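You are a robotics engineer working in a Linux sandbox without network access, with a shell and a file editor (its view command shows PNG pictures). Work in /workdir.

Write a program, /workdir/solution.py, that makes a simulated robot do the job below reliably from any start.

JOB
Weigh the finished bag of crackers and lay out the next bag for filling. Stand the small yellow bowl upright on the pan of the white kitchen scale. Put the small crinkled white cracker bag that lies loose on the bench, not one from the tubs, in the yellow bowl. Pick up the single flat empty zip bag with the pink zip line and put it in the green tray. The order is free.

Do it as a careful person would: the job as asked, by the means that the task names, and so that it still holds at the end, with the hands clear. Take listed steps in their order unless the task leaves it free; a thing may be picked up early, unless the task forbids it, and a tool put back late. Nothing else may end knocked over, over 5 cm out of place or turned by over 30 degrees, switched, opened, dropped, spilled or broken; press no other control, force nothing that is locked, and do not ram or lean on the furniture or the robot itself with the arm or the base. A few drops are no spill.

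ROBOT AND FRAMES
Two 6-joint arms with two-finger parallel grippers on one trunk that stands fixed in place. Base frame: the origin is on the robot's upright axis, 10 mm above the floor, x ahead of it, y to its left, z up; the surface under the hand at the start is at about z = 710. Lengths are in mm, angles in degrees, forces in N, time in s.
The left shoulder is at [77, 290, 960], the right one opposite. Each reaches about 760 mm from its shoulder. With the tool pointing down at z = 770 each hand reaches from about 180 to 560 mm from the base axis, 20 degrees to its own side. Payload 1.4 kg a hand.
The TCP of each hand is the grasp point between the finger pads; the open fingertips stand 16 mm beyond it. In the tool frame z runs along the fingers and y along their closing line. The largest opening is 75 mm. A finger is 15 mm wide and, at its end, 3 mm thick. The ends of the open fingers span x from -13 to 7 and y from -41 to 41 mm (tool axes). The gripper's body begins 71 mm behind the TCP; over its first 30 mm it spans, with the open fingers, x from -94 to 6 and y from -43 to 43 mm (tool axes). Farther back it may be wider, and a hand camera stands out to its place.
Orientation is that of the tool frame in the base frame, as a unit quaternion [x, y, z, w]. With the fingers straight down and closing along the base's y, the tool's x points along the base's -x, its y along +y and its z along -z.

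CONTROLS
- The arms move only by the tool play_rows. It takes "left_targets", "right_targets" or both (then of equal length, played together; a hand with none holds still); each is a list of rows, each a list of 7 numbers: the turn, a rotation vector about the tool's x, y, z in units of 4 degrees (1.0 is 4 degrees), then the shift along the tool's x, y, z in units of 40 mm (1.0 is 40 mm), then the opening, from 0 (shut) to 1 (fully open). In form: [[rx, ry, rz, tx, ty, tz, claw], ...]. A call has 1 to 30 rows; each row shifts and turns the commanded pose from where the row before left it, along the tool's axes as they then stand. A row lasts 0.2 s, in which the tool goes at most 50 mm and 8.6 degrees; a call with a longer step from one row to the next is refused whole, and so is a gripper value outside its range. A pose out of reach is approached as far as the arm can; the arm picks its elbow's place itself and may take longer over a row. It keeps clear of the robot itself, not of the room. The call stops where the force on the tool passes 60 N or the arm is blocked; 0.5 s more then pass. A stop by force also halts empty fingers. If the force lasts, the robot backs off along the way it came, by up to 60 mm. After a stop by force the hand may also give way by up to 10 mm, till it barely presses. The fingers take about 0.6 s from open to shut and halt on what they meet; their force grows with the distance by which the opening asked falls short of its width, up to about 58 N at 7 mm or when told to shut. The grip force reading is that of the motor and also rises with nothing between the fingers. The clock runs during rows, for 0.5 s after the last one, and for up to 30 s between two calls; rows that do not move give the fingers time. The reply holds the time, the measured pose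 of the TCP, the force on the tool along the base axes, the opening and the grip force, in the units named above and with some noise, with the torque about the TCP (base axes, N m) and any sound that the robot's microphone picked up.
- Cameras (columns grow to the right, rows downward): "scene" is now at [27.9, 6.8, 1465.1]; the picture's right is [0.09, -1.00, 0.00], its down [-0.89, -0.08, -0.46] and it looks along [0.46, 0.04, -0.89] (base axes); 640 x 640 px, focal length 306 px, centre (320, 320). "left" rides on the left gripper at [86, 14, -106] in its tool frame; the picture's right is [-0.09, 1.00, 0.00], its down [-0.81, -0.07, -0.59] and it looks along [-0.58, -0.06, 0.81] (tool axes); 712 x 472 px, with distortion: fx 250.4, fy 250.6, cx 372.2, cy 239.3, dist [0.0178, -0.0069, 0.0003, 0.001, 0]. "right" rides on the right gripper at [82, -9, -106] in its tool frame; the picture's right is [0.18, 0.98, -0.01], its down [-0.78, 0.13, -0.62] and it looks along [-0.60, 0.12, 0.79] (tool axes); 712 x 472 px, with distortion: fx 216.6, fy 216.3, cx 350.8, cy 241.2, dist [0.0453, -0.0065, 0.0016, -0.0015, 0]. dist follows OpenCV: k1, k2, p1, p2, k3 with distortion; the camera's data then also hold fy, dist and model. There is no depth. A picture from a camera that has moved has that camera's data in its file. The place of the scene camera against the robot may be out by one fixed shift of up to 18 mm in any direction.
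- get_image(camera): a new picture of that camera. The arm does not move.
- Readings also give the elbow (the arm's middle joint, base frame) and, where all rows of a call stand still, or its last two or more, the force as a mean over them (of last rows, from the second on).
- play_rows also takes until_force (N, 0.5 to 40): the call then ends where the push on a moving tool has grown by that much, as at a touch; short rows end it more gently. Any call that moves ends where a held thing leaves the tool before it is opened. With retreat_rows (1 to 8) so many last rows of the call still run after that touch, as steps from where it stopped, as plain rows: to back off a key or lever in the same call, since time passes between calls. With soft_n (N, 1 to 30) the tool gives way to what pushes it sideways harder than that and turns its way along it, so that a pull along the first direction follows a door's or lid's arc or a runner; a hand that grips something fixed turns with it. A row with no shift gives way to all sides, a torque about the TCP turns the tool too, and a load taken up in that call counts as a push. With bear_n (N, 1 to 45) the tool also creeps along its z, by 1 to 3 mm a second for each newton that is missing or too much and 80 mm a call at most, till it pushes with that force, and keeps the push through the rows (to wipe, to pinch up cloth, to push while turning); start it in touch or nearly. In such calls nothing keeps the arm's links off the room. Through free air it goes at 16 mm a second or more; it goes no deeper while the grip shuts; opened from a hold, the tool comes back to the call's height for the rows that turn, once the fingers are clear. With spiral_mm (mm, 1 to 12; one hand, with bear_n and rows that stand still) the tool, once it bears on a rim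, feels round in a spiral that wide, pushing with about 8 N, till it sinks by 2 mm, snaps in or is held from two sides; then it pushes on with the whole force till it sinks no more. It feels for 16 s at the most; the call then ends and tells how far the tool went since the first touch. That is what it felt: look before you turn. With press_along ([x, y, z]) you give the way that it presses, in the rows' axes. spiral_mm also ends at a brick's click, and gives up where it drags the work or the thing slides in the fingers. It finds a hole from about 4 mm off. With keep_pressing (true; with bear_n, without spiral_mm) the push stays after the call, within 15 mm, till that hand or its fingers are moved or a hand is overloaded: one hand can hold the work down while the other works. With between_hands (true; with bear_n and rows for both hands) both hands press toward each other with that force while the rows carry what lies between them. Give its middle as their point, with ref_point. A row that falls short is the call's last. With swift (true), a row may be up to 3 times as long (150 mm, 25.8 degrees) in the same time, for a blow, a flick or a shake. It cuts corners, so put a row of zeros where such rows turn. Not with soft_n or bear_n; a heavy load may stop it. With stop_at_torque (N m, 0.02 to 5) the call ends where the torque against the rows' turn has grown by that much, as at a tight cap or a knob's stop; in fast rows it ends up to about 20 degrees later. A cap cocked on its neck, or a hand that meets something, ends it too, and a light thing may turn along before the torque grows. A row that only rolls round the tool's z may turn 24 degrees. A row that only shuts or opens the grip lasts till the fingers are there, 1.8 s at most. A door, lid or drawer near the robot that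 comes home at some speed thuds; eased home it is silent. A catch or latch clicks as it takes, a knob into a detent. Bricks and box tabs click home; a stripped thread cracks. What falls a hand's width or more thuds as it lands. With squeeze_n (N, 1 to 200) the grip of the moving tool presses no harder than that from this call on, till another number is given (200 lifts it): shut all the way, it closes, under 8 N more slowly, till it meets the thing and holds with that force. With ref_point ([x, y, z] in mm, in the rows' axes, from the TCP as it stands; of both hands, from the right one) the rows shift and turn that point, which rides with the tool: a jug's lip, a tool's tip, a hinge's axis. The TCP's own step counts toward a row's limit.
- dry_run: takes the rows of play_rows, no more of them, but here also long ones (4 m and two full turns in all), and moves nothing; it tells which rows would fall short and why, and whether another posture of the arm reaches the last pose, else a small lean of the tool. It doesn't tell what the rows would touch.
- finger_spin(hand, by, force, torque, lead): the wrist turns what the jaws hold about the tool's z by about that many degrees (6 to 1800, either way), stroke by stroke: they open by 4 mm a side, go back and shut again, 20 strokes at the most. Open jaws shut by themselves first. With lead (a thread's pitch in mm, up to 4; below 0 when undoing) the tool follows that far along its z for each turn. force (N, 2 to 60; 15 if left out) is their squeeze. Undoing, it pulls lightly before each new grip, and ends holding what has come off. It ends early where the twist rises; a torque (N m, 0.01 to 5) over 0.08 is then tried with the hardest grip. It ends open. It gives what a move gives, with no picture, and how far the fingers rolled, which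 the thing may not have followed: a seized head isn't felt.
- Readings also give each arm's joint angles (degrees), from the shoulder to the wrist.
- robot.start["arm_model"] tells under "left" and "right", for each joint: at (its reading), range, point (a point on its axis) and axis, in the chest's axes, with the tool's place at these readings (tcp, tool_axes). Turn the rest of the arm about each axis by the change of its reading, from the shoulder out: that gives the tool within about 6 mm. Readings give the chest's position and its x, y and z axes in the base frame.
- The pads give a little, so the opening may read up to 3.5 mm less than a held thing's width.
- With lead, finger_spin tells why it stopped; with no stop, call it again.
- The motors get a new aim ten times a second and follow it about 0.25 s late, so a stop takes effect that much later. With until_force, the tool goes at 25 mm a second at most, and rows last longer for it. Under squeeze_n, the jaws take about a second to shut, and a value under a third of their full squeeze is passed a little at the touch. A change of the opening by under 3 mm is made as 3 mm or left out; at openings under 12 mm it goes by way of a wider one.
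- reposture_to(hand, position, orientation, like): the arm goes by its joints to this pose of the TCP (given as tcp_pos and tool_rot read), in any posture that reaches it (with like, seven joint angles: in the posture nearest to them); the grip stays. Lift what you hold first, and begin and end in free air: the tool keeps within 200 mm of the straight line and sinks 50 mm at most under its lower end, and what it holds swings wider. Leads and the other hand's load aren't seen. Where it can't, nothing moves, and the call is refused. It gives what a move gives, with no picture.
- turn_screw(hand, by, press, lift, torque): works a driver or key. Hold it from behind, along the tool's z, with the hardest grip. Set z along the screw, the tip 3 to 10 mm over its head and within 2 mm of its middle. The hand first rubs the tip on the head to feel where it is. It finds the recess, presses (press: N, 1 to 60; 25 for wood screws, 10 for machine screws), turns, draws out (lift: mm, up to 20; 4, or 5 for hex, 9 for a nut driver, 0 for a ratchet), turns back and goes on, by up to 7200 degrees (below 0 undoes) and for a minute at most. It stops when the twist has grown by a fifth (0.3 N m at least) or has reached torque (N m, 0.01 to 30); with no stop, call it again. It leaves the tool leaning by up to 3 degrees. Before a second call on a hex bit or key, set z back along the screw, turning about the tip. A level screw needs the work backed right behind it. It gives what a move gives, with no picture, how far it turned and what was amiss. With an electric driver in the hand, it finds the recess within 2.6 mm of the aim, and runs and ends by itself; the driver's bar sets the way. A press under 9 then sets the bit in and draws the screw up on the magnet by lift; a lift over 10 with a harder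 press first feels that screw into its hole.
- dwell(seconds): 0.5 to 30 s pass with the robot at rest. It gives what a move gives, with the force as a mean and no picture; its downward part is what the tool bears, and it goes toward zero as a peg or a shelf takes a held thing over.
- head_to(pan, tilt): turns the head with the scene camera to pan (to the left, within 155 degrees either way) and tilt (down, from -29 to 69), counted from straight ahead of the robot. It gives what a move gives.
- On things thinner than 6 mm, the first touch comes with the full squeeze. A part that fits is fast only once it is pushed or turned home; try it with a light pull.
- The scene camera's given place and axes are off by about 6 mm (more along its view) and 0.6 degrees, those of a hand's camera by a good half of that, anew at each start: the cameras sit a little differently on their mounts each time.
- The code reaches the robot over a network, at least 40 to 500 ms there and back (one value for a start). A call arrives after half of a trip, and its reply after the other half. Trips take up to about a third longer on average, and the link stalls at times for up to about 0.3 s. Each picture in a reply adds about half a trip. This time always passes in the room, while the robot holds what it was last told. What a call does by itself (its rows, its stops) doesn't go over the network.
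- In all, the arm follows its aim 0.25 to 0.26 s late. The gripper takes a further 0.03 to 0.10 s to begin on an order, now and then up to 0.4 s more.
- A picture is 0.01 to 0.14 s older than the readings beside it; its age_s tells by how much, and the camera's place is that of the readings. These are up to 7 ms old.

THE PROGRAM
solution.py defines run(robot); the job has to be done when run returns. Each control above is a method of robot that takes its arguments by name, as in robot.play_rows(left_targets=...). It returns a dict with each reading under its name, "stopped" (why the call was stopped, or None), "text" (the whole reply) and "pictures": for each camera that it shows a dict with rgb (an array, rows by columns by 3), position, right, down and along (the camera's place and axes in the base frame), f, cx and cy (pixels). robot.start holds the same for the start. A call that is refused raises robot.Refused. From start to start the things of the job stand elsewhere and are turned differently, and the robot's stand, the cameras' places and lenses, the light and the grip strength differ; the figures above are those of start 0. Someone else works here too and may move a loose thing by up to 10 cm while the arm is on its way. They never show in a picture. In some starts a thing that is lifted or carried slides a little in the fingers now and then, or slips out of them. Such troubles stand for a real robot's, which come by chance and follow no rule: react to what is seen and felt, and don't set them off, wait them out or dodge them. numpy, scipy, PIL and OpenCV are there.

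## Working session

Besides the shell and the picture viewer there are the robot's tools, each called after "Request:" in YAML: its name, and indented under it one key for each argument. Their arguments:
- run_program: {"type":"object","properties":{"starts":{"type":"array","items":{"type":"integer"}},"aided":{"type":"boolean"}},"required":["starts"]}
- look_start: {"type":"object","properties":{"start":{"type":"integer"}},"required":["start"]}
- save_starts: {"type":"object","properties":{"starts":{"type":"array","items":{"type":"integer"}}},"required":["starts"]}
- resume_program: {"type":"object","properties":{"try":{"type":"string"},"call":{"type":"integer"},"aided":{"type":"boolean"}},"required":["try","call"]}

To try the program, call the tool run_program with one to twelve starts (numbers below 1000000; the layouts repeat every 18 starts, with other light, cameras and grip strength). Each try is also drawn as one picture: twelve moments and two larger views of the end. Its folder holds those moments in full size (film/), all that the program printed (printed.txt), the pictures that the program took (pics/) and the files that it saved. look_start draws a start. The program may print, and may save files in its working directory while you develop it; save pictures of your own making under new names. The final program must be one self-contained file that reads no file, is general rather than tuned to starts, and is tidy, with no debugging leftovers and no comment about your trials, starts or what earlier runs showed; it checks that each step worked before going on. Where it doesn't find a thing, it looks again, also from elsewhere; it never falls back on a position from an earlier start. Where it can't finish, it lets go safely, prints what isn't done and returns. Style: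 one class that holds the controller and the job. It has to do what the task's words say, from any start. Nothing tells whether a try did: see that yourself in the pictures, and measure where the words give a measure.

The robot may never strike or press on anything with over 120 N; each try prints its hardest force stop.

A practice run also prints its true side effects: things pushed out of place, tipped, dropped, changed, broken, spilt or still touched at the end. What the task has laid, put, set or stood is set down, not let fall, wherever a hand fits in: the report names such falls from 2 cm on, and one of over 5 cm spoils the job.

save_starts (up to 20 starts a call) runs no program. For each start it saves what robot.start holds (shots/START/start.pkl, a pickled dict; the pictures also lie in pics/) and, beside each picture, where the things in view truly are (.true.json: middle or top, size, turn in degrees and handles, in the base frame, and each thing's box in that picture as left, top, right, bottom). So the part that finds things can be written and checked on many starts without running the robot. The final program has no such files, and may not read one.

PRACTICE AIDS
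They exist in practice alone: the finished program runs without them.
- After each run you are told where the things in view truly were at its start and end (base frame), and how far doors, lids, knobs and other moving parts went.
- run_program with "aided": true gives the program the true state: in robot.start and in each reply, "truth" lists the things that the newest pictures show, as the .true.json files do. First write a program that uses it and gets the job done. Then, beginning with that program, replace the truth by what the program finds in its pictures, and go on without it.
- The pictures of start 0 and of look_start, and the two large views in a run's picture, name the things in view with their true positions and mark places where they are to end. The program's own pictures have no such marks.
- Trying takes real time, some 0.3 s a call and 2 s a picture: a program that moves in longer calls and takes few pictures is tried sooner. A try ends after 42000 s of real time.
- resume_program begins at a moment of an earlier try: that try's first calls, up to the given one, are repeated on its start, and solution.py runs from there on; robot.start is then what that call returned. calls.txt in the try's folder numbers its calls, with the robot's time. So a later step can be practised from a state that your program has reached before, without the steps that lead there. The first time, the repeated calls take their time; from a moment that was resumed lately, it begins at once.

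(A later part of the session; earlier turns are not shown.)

```bash
cd /workdir; python3 -c "
import json,pickle
for s in range(18):
    th={}
    for c in ['scene','left','right']:
        t=json.load(open(f'shots/{s}/pics/000_{c}.true.json'))
        for o in (t if isinstance(t,list) else t.get('things',t)):
            th[o['name']]=o
    d=pickle.load(open(f'shots/{s}/start.pkl','rb'))
    print(s,d['left_tcp_pos'],d['right_tcp_pos'])
    for n,o in th.items():
        if 'mixed' in n: continue
        print('   ',{k:v for k,v in o.items() if k!='box'})
"
```

```text
0 [306.8, 127.6, 949.7] [312.8, -109.1, 981.3]
    {'name': 'small yellow bowl', 'centre': [313.0, 155.0, 734.0], 'size': [142.0, 142.0, 48.0], 'yaw': 42.0, 'tilt': 0, 'foot_top_z': [710.0, 758.0]}
    {'name': 'kitchen scale pan', 'top': [439.0, 282.0, 728.0], 'size': [146.0, 140.0], 'yaw': 49.0}
    {'name': 'fresh cracker bag', 'centre': [383.0, -12.0, 720.0], 'size': [62.0, 92.0, 20.0], 'yaw': -104.0, 'tilt': 0, 'foot_top_z': [710.0, 730.0]}
    {'name': 'weighing bowl', 'top': [313.0, 155.0, 714.0], 'size': [63.0, 63.0], 'yaw': 42.0}
    {'name': 'empty zip bag', 'centre': [473.0, -99.0, 711.0], 'corners': [[509.0, -58.0, 711.0], [448.0, -51.0, 711.0], [437.0, -142.0, 711.0], [499.0, -149.0, 711.0]], 'top_z': 712.0, 'own_corners': [[437.0, -142.0, 711.0], [499.0, -149.0, 711.0], [509.0, -58.0, 711.0], [448.0, -51.0, 711.0]], 'lies_open': 1.0}
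    {'name': 'green tray', 'top': [599.0, -285.0, 714.0], 'size': [317.0, 217.0], 'yaw': 136.0}
    {'name': 'kitchen scale', 'centre': [452.0, 270.0, 719.0], 'size': [170.0, 220.0, 18.0], 'yaw': 49.0, 'tilt': 0, 'foot_top_z': [710.0, 728.0]}
1 [354.5, 177.8, 961.6] [298.3, -148.3, 1001.4]
    {'name': 'small yellow bowl', 'centre': [333.0, 134.0, 745.0], 'size': [142.0, 142.0, 48.0], 'yaw': -81.0, 'tilt': 0, 'foot_top_z': [721.0, 769.0]}
    {'name': 'kitchen scale pan', 'top': [484.0, 245.0, 739.0], 'size': [146.0, 140.0], 'yaw': 38.0}
    {'name': 'fresh cracker bag', 'centre': [426.0, -34.0, 731.0], 'size': [62.0, 92.0, 20.0], 'yaw': 12.0, 'tilt': 0, 'foot_top_z': [721.0, 741.0]}
    {'name': 'weighing bowl', 'top': [333.0, 134.0, 725.0], 'size': [63.0, 63.0], 'yaw': -81.0}
    {'name': 'empty zip bag', 'centre': [471.0, -140.0, 722.0], 'corners': [[510.0, -103.0, 722.0], [450.0, -90.0, 722.0], [431.0, -180.0, 722.0], [491.0, -193.0, 722.0]], 'top_z': 724.0, 'own_corners': [[431.0, -180.0, 722.0], [491.0, -193.0, 722.0], [510.0, -103.0, 722.0], [450.0, -90.0, 722.0]], 'lies_open': 1.0}
    {'name': 'green tray', 'top': [583.0, -327.0, 725.0], 'size': [317.0, 217.0], 'yaw': -49.0}
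    {'name': 'kitchen scale', 'centre': [495.0, 231.0, 730.0], 'size': [170.0, 220.0, 18.0], 'yaw': 38.0, 'tilt': 0, 'foot_top_z': [721.0, 739.0]}
2 [322.6, 90.6, 958.8] [280.7, -180.2, 1009.2]
    {'name': 'small yellow bowl', 'centre': [310.0, 29.0, 744.0], 'size': [142.0, 142.0, 48.0], 'yaw': 163.0, 'tilt': 0, 'foot_top_z': [720.0, 767.0]}
    {'name': 'kitchen scale pan', 'top': [525.0, 189.0, 738.0], 'size': [146.0, 140.0], 'yaw': 38.0}
    {'name': 'fresh cracker bag', 'centre': [472.0, -84.0, 730.0], 'size': [62.0, 92.0, 20.0], 'yaw': -138.0, 'tilt': 0, 'foot_top_z': [720.0, 739.0]}
    {'name': 'weighing bowl', 'top': [310.0, 29.0, 724.0], 'size': [63.0, 63.0], 'yaw': 163.0}
    {'name': 'empty zip bag', 'centre': [506.0, -187.0, 720.0], 'corners': [[545.0, -149.0, 720.0], [484.0, -137.0, 720.0], [466.0, -228.0, 721.0], [527.0, -239.0, 720.0]], 'top_z': 722.0, 'own_corners': [[466.0, -228.0, 721.0], [527.0, -239.0, 720.0], [545.0, -149.0, 720.0], [484.0, -137.0, 720.0]], 'lies_open': 1.0}
    {'name': 'green tray', 'top': [621.0, -372.0, 724.0], 'size': [317.0, 217.0], 'yaw': -48.0}
    {'name': 'kitchen scale', 'centre': [536.0, 175.0, 729.0], 'size': [170.0, 220.0, 18.0], 'yaw': 38.0, 'tilt': 0, 'foot_top_z': [720.0, 738.0]}
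3 [316.3, 105.7, 968.8] [306.6, -128.5, 967.2]
    {'name': 'small yellow bowl', 'centre': [220.0, 85.0, 752.0], 'size': [142.0, 142.0, 48.0], 'yaw': -30.0, 'tilt': 0, 'foot_top_z': [728.0, 776.0]}
    {'name': 'kitchen scale pan', 'top': [496.0, 254.0, 746.0], 'size': [146.0, 140.0], 'yaw': 47.0}
    {'name': 'fresh cracker bag', 'centre': [424.0, -23.0, 738.0], 'size': [62.0, 92.0, 20.0], 'yaw': 15.0, 'tilt': 0, 'foot_top_z': [728.0, 748.0]}
    {'name': 'weighing bowl', 'top': [220.0, 85.0, 732.0], 'size': [63.0, 63.0], 'yaw': -30.0}
    {'name': 'empty zip bag', 'centre': [488.0, -121.0, 729.0], 'corners': [[525.0, -81.0, 729.0], [464.0, -73.0, 729.0], [451.0, -164.0, 729.0], [512.0, -172.0, 728.0]], 'top_z': 730.0, 'own_corners': [[451.0, -164.0, 729.0], [512.0, -172.0, 728.0], [525.0, -81.0, 729.0], [464.0, -73.0, 729.0]], 'lies_open': 1.0}
    {'name': 'green tray', 'top': [609.0, -290.0, 732.0], 'size': [317.0, 217.0], 'yaw': 130.0}
    {'name': 'kitchen scale', 'centre': [510.0, 241.0, 737.0], 'size': [170.0, 220.0, 18.0], 'yaw': 47.0, 'tilt': 0, 'foot_top_z': [728.0, 746.0]}
4 [333.7, 209.9, 987.3] [267.6, -55.8, 965.7]
    {'name': 'small yellow bowl', 'centre': [320.0, 150.0, 751.0], 'size': [142.0, 142.0, 48.0], 'yaw': 133.0, 'tilt': 0, 'foot_top_z': [727.0, 775.0]}
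    {'name': 'kitchen scale pan', 'top': [542.0, 313.0, 745.0], 'size': [146.0, 140.0], 'yaw': 33.0}
    {'name': 'fresh cracker bag', 'centre': [439.0, 14.0, 737.0], 'size': [62.0, 92.0, 20.0], 'yaw': -25.0, 'tilt': 0, 'foot_top_z': [727.0, 747.0]}
    {'name': 'weighing bowl', 'top': [320.0, 150.0, 731.0], 'size': [63.0, 63.0], 'yaw': 133.0}
    {'name': 'empty zip bag', 'centre': [560.0, -63.0, 728.0], 'corners': [[593.0, -20.0, 727.0], [531.0, -17.0, 727.0], [527.0, -109.0, 728.0], [588.0, -112.0, 727.0]], 'top_z': 729.0, 'own_corners': [[527.0, -109.0, 728.0], [588.0, -112.0, 727.0], [593.0, -20.0, 727.0], [531.0, -17.0, 727.0]], 'lies_open': 1.0}
    {'name': 'green tray', 'top': [700.0, -219.0, 731.0], 'size': [317.0, 217.0], 'yaw': 145.0}
    {'name': 'kitchen scale', 'centre': [552.0, 298.0, 736.0], 'size': [170.0, 220.0, 18.0], 'yaw': 33.0, 'tilt': 0, 'foot_top_z': [727.0, 745.0]}
5 [304.5, 133.1, 1002.1] [307.3, -125.7, 1008.1]
    {'name': 'small yellow bowl', 'centre': [348.0, 199.0, 751.0], 'size': [142.0, 142.0, 48.0], 'yaw': -146.0, 'tilt': 0, 'foot_top_z': [727.0, 775.0]}
    {'name': 'kitchen scale pan', 'top': [537.0, 271.0, 745.0], 'size': [146.0, 140.0], 'yaw': 45.0}
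    {'name': 'fresh cracker bag', 'centre': [406.0, -12.0, 737.0], 'size': [62.0, 92.0, 20.0], 'yaw': -91.0, 'tilt': 0, 'foot_top_z': [727.0, 747.0]}
    {'name': 'weighing bowl', 'top': [348.0, 199.0, 731.0], 'size': [63.0, 63.0], 'yaw': -146.0}
    {'name': 'empty zip bag', 'centre': [508.0, -96.0, 728.0], 'corners': [[548.0, -59.0, 728.0], [488.0, -46.0, 728.0], [468.0, -135.0, 728.0], [528.0, -149.0, 728.0]], 'top_z': 730.0, 'own_corners': [[468.0, -135.0, 728.0], [528.0, -149.0, 728.0], [548.0, -59.0, 728.0], [488.0, -46.0, 728.0]], 'lies_open': 1.0}
    {'name': 'green tray', 'top': [619.0, -284.0, 731.0], 'size': [317.0, 217.0], 'yaw': -49.0}
    {'name': 'hanging edge of the table cloth', 'centre': [471.0, -243.0, 670.0], 'corners': [[623.0, -419.0, 708.0], [318.0, -66.0, 708.0], [317.0, -68.0, 578.0], [622.0, -419.0, 682.0]], 'top_z': 708.0, 'own_corners': [[326.0, -78.0, 508.0], [622.0, -419.0, 682.0], [623.0, -419.0, 708.0], [318.0, -66.0, 708.0]], 'lies_open': 0.37}
    {'name': 'kitchen scale', 'centre': [550.0, 258.0, 736.0], 'size': [170.0, 220.0, 18.0], 'yaw': 45.0, 'tilt': 0, 'foot_top_z': [727.0, 745.0]}
6 [305.2, 139.0, 1011.1] [362.5, -156.9, 952.1]
    {'name': 'small yellow bowl', 'centre': [278.0, 51.0, 737.0], 'size': [142.0, 142.0, 48.0], 'yaw': -119.0, 'tilt': 0, 'foot_top_z': [713.0, 760.0]}
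    {'name': 'kitchen scale pan', 'top': [460.0, 280.0, 731.0], 'size': [146.0, 140.0], 'yaw': 38.0}
    {'name': 'fresh cracker bag', 'centre': [375.0, -69.0, 723.0], 'size': [62.0, 92.0, 20.0], 'yaw': 18.0, 'tilt': 0, 'foot_top_z': [713.0, 732.0]}
    {'name': 'weighing bowl', 'top': [278.0, 51.0, 717.0], 'size': [63.0, 63.0], 'yaw': -119.0}
    {'name': 'empty zip bag', 'centre': [497.0, -134.0, 713.0], 'corners': [[531.0, -92.0, 713.0], [469.0, -88.0, 713.0], [462.0, -179.0, 714.0], [524.0, -184.0, 714.0]], 'top_z': 715.0, 'own_corners': [[462.0, -179.0, 714.0], [524.0, -184.0, 714.0], [531.0, -92.0, 713.0], [469.0, -88.0, 713.0]], 'lies_open': 1.0}
    {'name': 'hanging edge of the table cloth', 'centre': [475.0, -283.0, 655.0], 'corners': [[648.0, -440.0, 693.0], [303.0, -126.0, 693.0], [302.0, -128.0, 563.0], [647.0, -441.0, 667.0]], 'top_z': 693.0, 'own_corners': [[313.0, -137.0, 493.0], [647.0, -441.0, 667.0], [648.0, -440.0, 693.0], [303.0, -126.0, 693.0]], 'lies_open': 0.37}
7 [254.7, 96.2, 1022.2] [252.7, -102.5, 1008.9]
    {'name': 'small yellow bowl', 'centre': [379.0, 104.0, 742.0], 'size': [142.0, 142.0, 48.0], 'yaw': -88.0, 'tilt': 0, 'foot_top_z': [718.0, 766.0]}
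    {'name': 'kitchen scale pan', 'top': [551.0, 192.0, 736.0], 'size': [146.0, 140.0], 'yaw': 28.0}
    {'name': 'fresh cracker bag', 'centre': [500.0, -50.0, 728.0], 'size': [62.0, 92.0, 20.0], 'yaw': 65.0, 'tilt': 0, 'foot_top_z': [718.0, 738.0]}
    {'name': 'weighing bowl', 'top': [379.0, 104.0, 722.0], 'size': [63.0, 63.0], 'yaw': -88.0}
    {'name': 'empty zip bag', 'centre': [531.0, -181.0, 719.0], 'corners': [[572.0, -146.0, 719.0], [512.0, -131.0, 719.0], [489.0, -220.0, 719.0], [549.0, -235.0, 719.0]], 'top_z': 721.0, 'own_corners': [[489.0, -220.0, 719.0], [549.0, -235.0, 719.0], [572.0, -146.0, 719.0], [512.0, -131.0, 719.0]], 'lies_open': 1.0}
    {'name': 'green tray', 'top': [635.0, -374.0, 722.0], 'size': [317.0, 217.0], 'yaw': -51.0}
    {'name': 'kitchen scale', 'centre': [560.0, 176.0, 727.0], 'size': [170.0, 220.0, 18.0], 'yaw': 28.0, 'tilt': 0, 'foot_top_z': [718.0, 736.0]}
    {'name': 'hanging edge of the table cloth', 'centre': [488.0, -327.0, 661.0], 'corners': [[634.0, -508.0, 699.0], [342.0, -145.0, 699.0], [340.0, -147.0, 569.0], [633.0, -509.0, 673.0]], 'top_z': 699.0, 'own_corners': [[349.0, -158.0, 499.0], [633.0, -509.0, 673.0], [634.0, -508.0, 699.0], [342.0, -145.0, 699.0]], 'lies_open': 0.37}
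8 [313.6, 110.8, 958.7] [304.6, -133.4, 992.9]
    {'name': 'small yellow bowl', 'centre': [308.0, 131.0, 743.0], 'size': [142.0, 142.0, 48.0], 'yaw': 148.0, 'tilt': 0, 'foot_top_z': [719.0, 767.0]}
    {'name': 'kitchen scale pan', 'top': [548.0, 262.0, 737.0], 'size': [146.0, 140.0], 'yaw': 48.0}
    {'name': 'fresh cracker bag', 'centre': [388.0, -46.0, 729.0], 'size': [62.0, 92.0, 20.0], 'yaw': 118.0, 'tilt': 0, 'foot_top_z': [719.0, 739.0]}
    {'name': 'weighing bowl', 'top': [308.0, 131.0, 723.0], 'size': [63.0, 63.0], 'yaw': 148.0}
    {'name': 'empty zip bag', 'centre': [528.0, -129.0, 720.0], 'corners': [[568.0, -93.0, 719.0], [508.0, -78.0, 719.0], [487.0, -168.0, 720.0], [547.0, -182.0, 720.0]], 'top_z': 721.0, 'own_corners': [[487.0, -168.0, 720.0], [547.0, -182.0, 720.0], [568.0, -93.0, 719.0], [508.0, -78.0, 719.0]], 'lies_open': 1.0}
    {'name': 'green tray', 'top': [635.0, -319.0, 723.0], 'size': [317.0, 217.0], 'yaw': -50.0}
    {'name': 'kitchen scale', 'centre': [562.0, 250.0, 728.0], 'size': [170.0, 220.0, 18.0], 'yaw': 48.0, 'tilt': 0, 'foot_top_z': [719.0, 737.0]}
    {'name': 'hanging edge of the table cloth', 'centre': [487.0, -275.0, 661.0], 'corners': [[636.0, -454.0, 699.0], [338.0, -96.0, 699.0], [337.0, -97.0, 569.0], [636.0, -454.0, 673.0]], 'top_z': 699.0, 'own_corners': [[346.0, -108.0, 500.0], [636.0, -454.0, 673.0], [636.0, -454.0, 699.0], [338.0, -96.0, 699.0]], 'lies_open': 0.37}
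9 [318.1, 108.1, 956.6] [303.9, -138.4, 956.3]
    {'name': 'small yellow bowl', 'centre': [311.0, 49.0, 741.0], 'size': [142.0, 142.0, 48.0], 'yaw': 39.0, 'tilt': 0, 'foot_top_z': [717.0, 765.0]}
    {'name': 'kitchen scale pan', 'top': [541.0, 233.0, 735.0], 'size': [146.0, 140.0], 'yaw': 34.0}
    {'name': 'fresh cracker bag', 'centre': [414.0, -70.0, 727.0], 'size': [62.0, 92.0, 20.0], 'yaw': 169.0, 'tilt': 0, 'foot_top_z': [717.0, 737.0]}
    {'name': 'weighing bowl', 'top': [311.0, 49.0, 721.0], 'size': [63.0, 63.0], 'yaw': 39.0}
    {'name': 'empty zip bag', 'centre': [522.0, -141.0, 718.0], 'corners': [[561.0, -103.0, 718.0], [500.0, -91.0, 718.0], [482.0, -182.0, 718.0], [543.0, -194.0, 718.0]], 'top_z': 719.0, 'own_corners': [[482.0, -182.0, 718.0], [543.0, -194.0, 718.0], [561.0, -103.0, 718.0], [500.0, -91.0, 718.0]], 'lies_open': 1.0}
    {'name': 'kitchen scale', 'centre': [551.0, 219.0, 726.0], 'size': [170.0, 220.0, 18.0], 'yaw': 34.0, 'tilt': 0, 'foot_top_z': [717.0, 735.0]}
    {'name': 'hanging edge of the table cloth', 'centre': [483.0, -286.0, 660.0], 'corners': [[636.0, -462.0, 697.0], [330.0, -110.0, 697.0], [329.0, -112.0, 567.0], [636.0, -462.0, 672.0]], 'top_z': 698.0, 'own_corners': [[338.0, -123.0, 498.0], [636.0, -462.0, 672.0], [636.0, -462.0, 697.0], [330.0, -110.0, 697.0]], 'lies_open': 0.37}
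10 [308.3, 130.3, 961.6] [338.0, -203.6, 961.6]
    {'name': 'small yellow bowl', 'centre': [295.0, 88.0, 747.0], 'size': [142.0, 142.0, 48.0], 'yaw': -117.0, 'tilt': 0, 'foot_top_z': [723.0, 770.0]}
    {'name': 'kitchen scale pan', 'top': [491.0, 217.0, 741.0], 'size': [146.0, 140.0], 'yaw': 28.0}
    {'name': 'fresh cracker bag', 'centre': [356.0, -87.0, 733.0], 'size': [62.0, 92.0, 20.0], 'yaw': 53.0, 'tilt': 0, 'foot_top_z': [723.0, 742.0]}
    {'name': 'weighing bowl', 'top': [295.0, 88.0, 727.0], 'size': [63.0, 63.0], 'yaw': -117.0}
    {'name': 'empty zip bag', 'centre': [475.0, -150.0, 723.0], 'corners': [[514.0, -112.0, 723.0], [453.0, -101.0, 723.0], [436.0, -191.0, 724.0], [497.0, -203.0, 724.0]], 'top_z': 725.0, 'own_corners': [[436.0, -191.0, 724.0], [497.0, -203.0, 724.0], [514.0, -112.0, 723.0], [453.0, -101.0, 723.0]], 'lies_open': 1.0}
    {'name': 'green tray', 'top': [620.0, -367.0, 727.0], 'size': [317.0, 217.0], 'yaw': 142.0}
    {'name': 'kitchen scale', 'centre': [499.0, 201.0, 732.0], 'size': [170.0, 220.0, 18.0], 'yaw': 28.0, 'tilt': 0, 'foot_top_z': [723.0, 741.0]}
    {'name': 'hanging edge of the table cloth', 'centre': [438.0, -296.0, 665.0], 'corners': [[593.0, -470.0, 703.0], [283.0, -122.0, 703.0], [282.0, -124.0, 573.0], [593.0, -471.0, 677.0]], 'top_z': 703.0, 'own_corners': [[292.0, -134.0, 503.0], [593.0, -471.0, 677.0], [593.0, -470.0, 703.0], [283.0, -122.0, 703.0]], 'lies_open': 0.37}
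11 [354.1, 174.3, 958.5] [304.9, -132.4, 957.7]
    {'name': 'small yellow bowl', 'centre': [313.0, 162.0, 742.0], 'size': [142.0, 142.0, 48.0], 'yaw': 155.0, 'tilt': 0, 'foot_top_z': [719.0, 766.0]}
    {'name': 'kitchen scale pan', 'top': [472.0, 290.0, 737.0], 'size': [146.0, 140.0], 'yaw': 56.0}
    {'name': 'fresh cracker bag', 'centre': [432.0, -1.0, 728.0], 'size': [62.0, 92.0, 20.0], 'yaw': 55.0, 'tilt': 0, 'foot_top_z': [719.0, 738.0]}
    {'name': 'weighing bowl', 'top': [313.0, 162.0, 723.0], 'size': [63.0, 63.0], 'yaw': 155.0}
    {'name': 'empty zip bag', 'centre': [521.0, -95.0, 719.0], 'corners': [[556.0, -54.0, 719.0], [494.0, -49.0, 719.0], [486.0, -140.0, 719.0], [548.0, -145.0, 719.0]], 'top_z': 721.0, 'own_corners': [[486.0, -140.0, 719.0], [548.0, -145.0, 719.0], [556.0, -54.0, 719.0], [494.0, -49.0, 719.0]], 'lies_open': 1.0}
    {'name': 'green tray', 'top': [655.0, -267.0, 723.0], 'size': [317.0, 217.0], 'yaw': -42.0}
    {'name': 'kitchen scale', 'centre': [487.0, 280.0, 728.0], 'size': [170.0, 220.0, 18.0], 'yaw': 56.0, 'tilt': 0, 'foot_top_z': [719.0, 737.0]}
12 [309.2, 122.0, 964.4] [348.9, -183.9, 963.5]
    {'name': 'small yellow bowl', 'centre': [314.0, 118.0, 749.0], 'size': [142.0, 142.0, 48.0], 'yaw': 149.0, 'tilt': 0, 'foot_top_z': [725.0, 772.0]}
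    {'name': 'kitchen scale pan', 'top': [450.0, 267.0, 743.0], 'size': [146.0, 140.0], 'yaw': 58.0}
    {'name': 'fresh cracker bag', 'centre': [380.0, -84.0, 735.0], 'size': [62.0, 92.0, 20.0], 'yaw': -77.0, 'tilt': 0, 'foot_top_z': [725.0, 745.0]}
    {'name': 'weighing bowl', 'top': [314.0, 118.0, 729.0], 'size': [63.0, 63.0], 'yaw': 149.0}
    {'name': 'empty zip bag', 'centre': [491.0, -121.0, 725.0], 'corners': [[526.0, -80.0, 725.0], [464.0, -74.0, 725.0], [456.0, -166.0, 725.0], [517.0, -172.0, 725.0]], 'top_z': 726.0, 'own_corners': [[456.0, -166.0, 725.0], [517.0, -172.0, 725.0], [526.0, -80.0, 725.0], [464.0, -74.0, 725.0]], 'lies_open': 1.0}
    {'name': 'green tray', 'top': [599.0, -245.0, 729.0], 'size': [317.0, 217.0], 'yaw': 127.0}
    {'name': 'kitchen scale', 'centre': [465.0, 258.0, 734.0], 'size': [170.0, 220.0, 18.0], 'yaw': 58.0, 'tilt': 0, 'foot_top_z': [725.0, 743.0]}
    {'name': 'hanging edge of the table cloth', 'centre': [469.0, -270.0, 667.0], 'corners': [[640.0, -429.0, 705.0], [298.0, -112.0, 705.0], [296.0, -114.0, 575.0], [639.0, -429.0, 679.0]], 'top_z': 705.0, 'own_corners': [[307.0, -123.0, 505.0], [639.0, -429.0, 679.0], [640.0, -429.0, 705.0], [298.0, -112.0, 705.0]], 'lies_open': 0.37}
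13 [253.6, 104.3, 1017.8] [314.9, -109.6, 990.7]
    {'name': 'small yellow bowl', 'centre': [256.0, 91.0, 753.0], 'size': [142.0, 142.0, 48.0], 'yaw': 147.0, 'tilt': 0, 'foot_top_z': [729.0, 777.0]}
    {'name': 'kitchen scale pan', 'top': [443.0, 313.0, 747.0], 'size': [146.0, 140.0], 'yaw': 42.0}
    {'name': 'fresh cracker bag', 'centre': [333.0, -51.0, 739.0], 'size': [62.0, 92.0, 20.0], 'yaw': -179.0, 'tilt': 0, 'foot_top_z': [729.0, 749.0]}
    {'name': 'weighing bowl', 'top': [256.0, 91.0, 733.0], 'size': [63.0, 63.0], 'yaw': 147.0}
    {'name': 'empty zip bag', 'centre': [463.0, -92.0, 730.0], 'corners': [[499.0, -52.0, 729.0], [438.0, -44.0, 729.0], [427.0, -136.0, 730.0], [488.0, -143.0, 730.0]], 'top_z': 731.0, 'own_corners': [[427.0, -136.0, 730.0], [488.0, -143.0, 730.0], [499.0, -52.0, 729.0], [438.0, -44.0, 729.0]], 'lies_open': 1.0}
    {'name': 'hanging edge of the table cloth', 'centre': [435.0, -240.0, 671.0], 'corners': [[600.0, -404.0, 709.0], [270.0, -75.0, 709.0], [269.0, -77.0, 579.0], [600.0, -405.0, 683.0]], 'top_z': 709.0, 'own_corners': [[279.0, -87.0, 509.0], [600.0, -405.0, 683.0], [600.0, -404.0, 709.0], [270.0, -75.0, 709.0]], 'lies_open': 0.37}
14 [302.8, 144.0, 1018.3] [284.1, -174.8, 993.3]
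    {'name': 'small yellow bowl', 'centre': [285.0, 122.0, 749.0], 'size': [142.0, 142.0, 48.0], 'yaw': 92.0, 'tilt': 0, 'foot_top_z': [725.0, 773.0]}
    {'name': 'kitchen scale pan', 'top': [476.0, 223.0, 743.0], 'size': [146.0, 140.0], 'yaw': 42.0}
    {'name': 'fresh cracker bag', 'centre': [412.0, -30.0, 735.0], 'size': [62.0, 92.0, 20.0], 'yaw': -79.0, 'tilt': 0, 'foot_top_z': [725.0, 745.0]}
    {'name': 'weighing bowl', 'top': [285.0, 122.0, 729.0], 'size': [63.0, 63.0], 'yaw': 92.0}
    {'name': 'empty zip bag', 'centre': [449.0, -155.0, 726.0], 'corners': [[487.0, -116.0, 725.0], [426.0, -106.0, 725.0], [411.0, -197.0, 726.0], [472.0, -207.0, 726.0]], 'top_z': 727.0, 'own_corners': [[411.0, -197.0, 726.0], [472.0, -207.0, 726.0], [487.0, -116.0, 725.0], [426.0, -106.0, 725.0]], 'lies_open': 1.0}
    {'name': 'green tray', 'top': [618.0, -393.0, 729.0], 'size': [317.0, 217.0], 'yaw': -33.0}
15 [320.1, 90.6, 960.2] [352.4, -177.3, 958.9]
    {'name': 'small yellow bowl', 'centre': [260.0, 149.0, 744.0], 'size': [142.0, 142.0, 48.0], 'yaw': -38.0, 'tilt': 0, 'foot_top_z': [720.0, 768.0]}
    {'name': 'kitchen scale pan', 'top': [482.0, 215.0, 738.0], 'size': [146.0, 140.0], 'yaw': 42.0}
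    {'name': 'fresh cracker bag', 'centre': [329.0, -102.0, 730.0], 'size': [62.0, 92.0, 20.0], 'yaw': 176.0, 'tilt': 0, 'foot_top_z': [720.0, 740.0]}
    {'name': 'weighing bowl', 'top': [260.0, 149.0, 724.0], 'size': [63.0, 63.0], 'yaw': -38.0}
    {'name': 'empty zip bag', 'centre': [445.0, -149.0, 721.0], 'corners': [[486.0, -114.0, 721.0], [426.0, -98.0, 721.0], [403.0, -188.0, 721.0], [463.0, -203.0, 721.0]], 'top_z': 722.0, 'own_corners': [[403.0, -188.0, 721.0], [463.0, -203.0, 721.0], [486.0, -114.0, 721.0], [426.0, -98.0, 721.0]], 'lies_open': 1.0}
    {'name': 'green tray', 'top': [549.0, -341.0, 724.0], 'size': [317.0, 217.0], 'yaw': -51.0}
    {'name': 'kitchen scale', 'centre': [494.0, 201.0, 729.0], 'size': [170.0, 220.0, 18.0], 'yaw': 42.0, 'tilt': 0, 'foot_top_z': [720.0, 738.0]}
16 [303.1, 135.3, 959.4] [346.3, -189.8, 959.0]
    {'name': 'small yellow bowl', 'centre': [297.0, 102.0, 744.0], 'size': [142.0, 142.0, 48.0], 'yaw': 142.0, 'tilt': 0, 'foot_top_z': [720.0, 768.0]}
    {'name': 'kitchen scale pan', 'top': [529.0, 255.0, 738.0], 'size': [146.0, 140.0], 'yaw': 41.0}
    {'name': 'fresh cracker bag', 'centre': [401.0, -77.0, 730.0], 'size': [62.0, 92.0, 20.0], 'yaw': 131.0, 'tilt': 0, 'foot_top_z': [720.0, 740.0]}
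    {'name': 'weighing bowl', 'top': [297.0, 102.0, 724.0], 'size': [63.0, 63.0], 'yaw': 142.0}
    {'name': 'empty zip bag', 'centre': [520.0, -157.0, 721.0], 'corners': [[558.0, -118.0, 721.0], [496.0, -108.0, 721.0], [482.0, -199.0, 721.0], [543.0, -209.0, 721.0]], 'top_z': 722.0, 'own_corners': [[482.0, -199.0, 721.0], [543.0, -209.0, 721.0], [558.0, -118.0, 721.0], [496.0, -108.0, 721.0]], 'lies_open': 1.0}
    {'name': 'green tray', 'top': [670.0, -363.0, 724.0], 'size': [317.0, 217.0], 'yaw': -35.0}
    {'name': 'hanging edge of the table cloth', 'centre': [486.0, -303.0, 663.0], 'corners': [[644.0, -474.0, 700.0], [328.0, -132.0, 700.0], [326.0, -134.0, 570.0], [644.0, -475.0, 674.0]], 'top_z': 700.0, 'own_corners': [[336.0, -144.0, 501.0], [644.0, -475.0, 674.0], [644.0, -474.0, 700.0], [328.0, -132.0, 700.0]], 'lies_open': 0.37}
    {'name': 'kitchen scale', 'centre': [540.0, 241.0, 729.0], 'size': [170.0, 220.0, 18.0], 'yaw': 41.0, 'tilt': 0, 'foot_top_z': [720.0, 738.0]}
17 [325.2, 221.2, 971.4] [312.5, -119.2, 950.8]
    {'name': 'small yellow bowl', 'centre': [281.0, 170.0, 735.0], 'size': [142.0, 142.0, 48.0], 'yaw': -48.0, 'tilt': 0, 'foot_top_z': [711.0, 759.0]}
    {'name': 'kitchen scale pan', 'top': [495.0, 281.0, 729.0], 'size': [146.0, 140.0], 'yaw': 62.0}
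    {'name': 'fresh cracker bag', 'centre': [394.0, -33.0, 721.0], 'size': [62.0, 92.0, 20.0], 'yaw': 42.0, 'tilt': 0, 'foot_top_z': [711.0, 731.0]}
    {'name': 'weighing bowl', 'top': [281.0, 170.0, 715.0], 'size': [63.0, 63.0], 'yaw': -48.0}
    {'name': 'empty zip bag', 'centre': [507.0, -81.0, 712.0], 'corners': [[541.0, -40.0, 711.0], [480.0, -35.0, 711.0], [472.0, -126.0, 712.0], [533.0, -131.0, 711.0]], 'top_z': 713.0, 'own_corners': [[472.0, -126.0, 712.0], [533.0, -131.0, 711.0], [541.0, -40.0, 711.0], [480.0, -35.0, 711.0]], 'lies_open': 1.0}
    {'name': 'green tray', 'top': [628.0, -255.0, 715.0], 'size': [317.0, 217.0], 'yaw': -44.0}
    {'name': 'kitchen scale', 'centre': [511.0, 272.0, 720.0], 'size': [170.0, 220.0, 18.0], 'yaw': 62.0, 'tilt': 0, 'foot_top_z': [711.0, 729.0]}
    {'name': 'hanging edge of the table cloth', 'centre': [484.0, -230.0, 653.0], 'corners': [[653.0, -390.0, 691.0], [314.0, -70.0, 691.0], [313.0, -72.0, 561.0], [653.0, -391.0, 665.0]], 'top_z': 691.0, 'own_corners': [[324.0, -82.0, 491.0], [653.0, -391.0, 665.0], [653.0, -390.0, 691.0], [314.0, -70.0, 691.0]], 'lies_open': 0.37}
```

```bash
cd /workdir; mkdir -p tmp; cat > mont.py <<'E'
import sys,cv2,numpy as np
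def mont(files,out,cols=3,w=None,crop=None):
    ims=[cv2.imread(f) if isinstance(f,str) else f for f in files]
    if crop: ims=[i[crop[1]:crop[3],crop[0]:crop[2]] for i in ims]
    if w: ims=[cv2.resize(i,(w,int(i.shape[0]*w/i.shape[1])),interpolation=cv2.INTER_AREA if w<i.shape[1] else cv2.INTER_CUBIC) for i in ims]
    H=max(i.shape[0] for i in ims);W=max(i.shape[1] for i in ims)
    rows=(len(ims)+cols-1)//cols
    M=np.zeros((rows*H,cols*W,3),np.uint8)
    for k,i in enumerate(ims):
        i=i.copy()
        if isinstance(files[k],str): cv2.putText(i,files[k][-32:],(3,12),0,0.4,(0,255,255),1)
        M[k//cols*H:k//cols*H+i.shape[0],k%cols*W:k%cols*W+i.shape[1]]=i
    cv2.imwrite(out,M)
if __name__=='__main__':
    mont(sys.argv[4:],sys.argv[1],int(sys.argv[2]),int(sys.argv[3]) or None)
E
python3 mont.py tmp/a.png 3 0 shots/{0,1,2,3,4,5}/pics/000_scene.png
python3 mont.py tmp/b.png 3 640 shots/{0,1,2,3,4,5,6,7,8}/pics/000_right.png
python3 mont.py tmp/c.png 3 640 shots/{0,1,2,3,4,5,6,7,8}/pics/000_left.png
```

```text
(no output)
```

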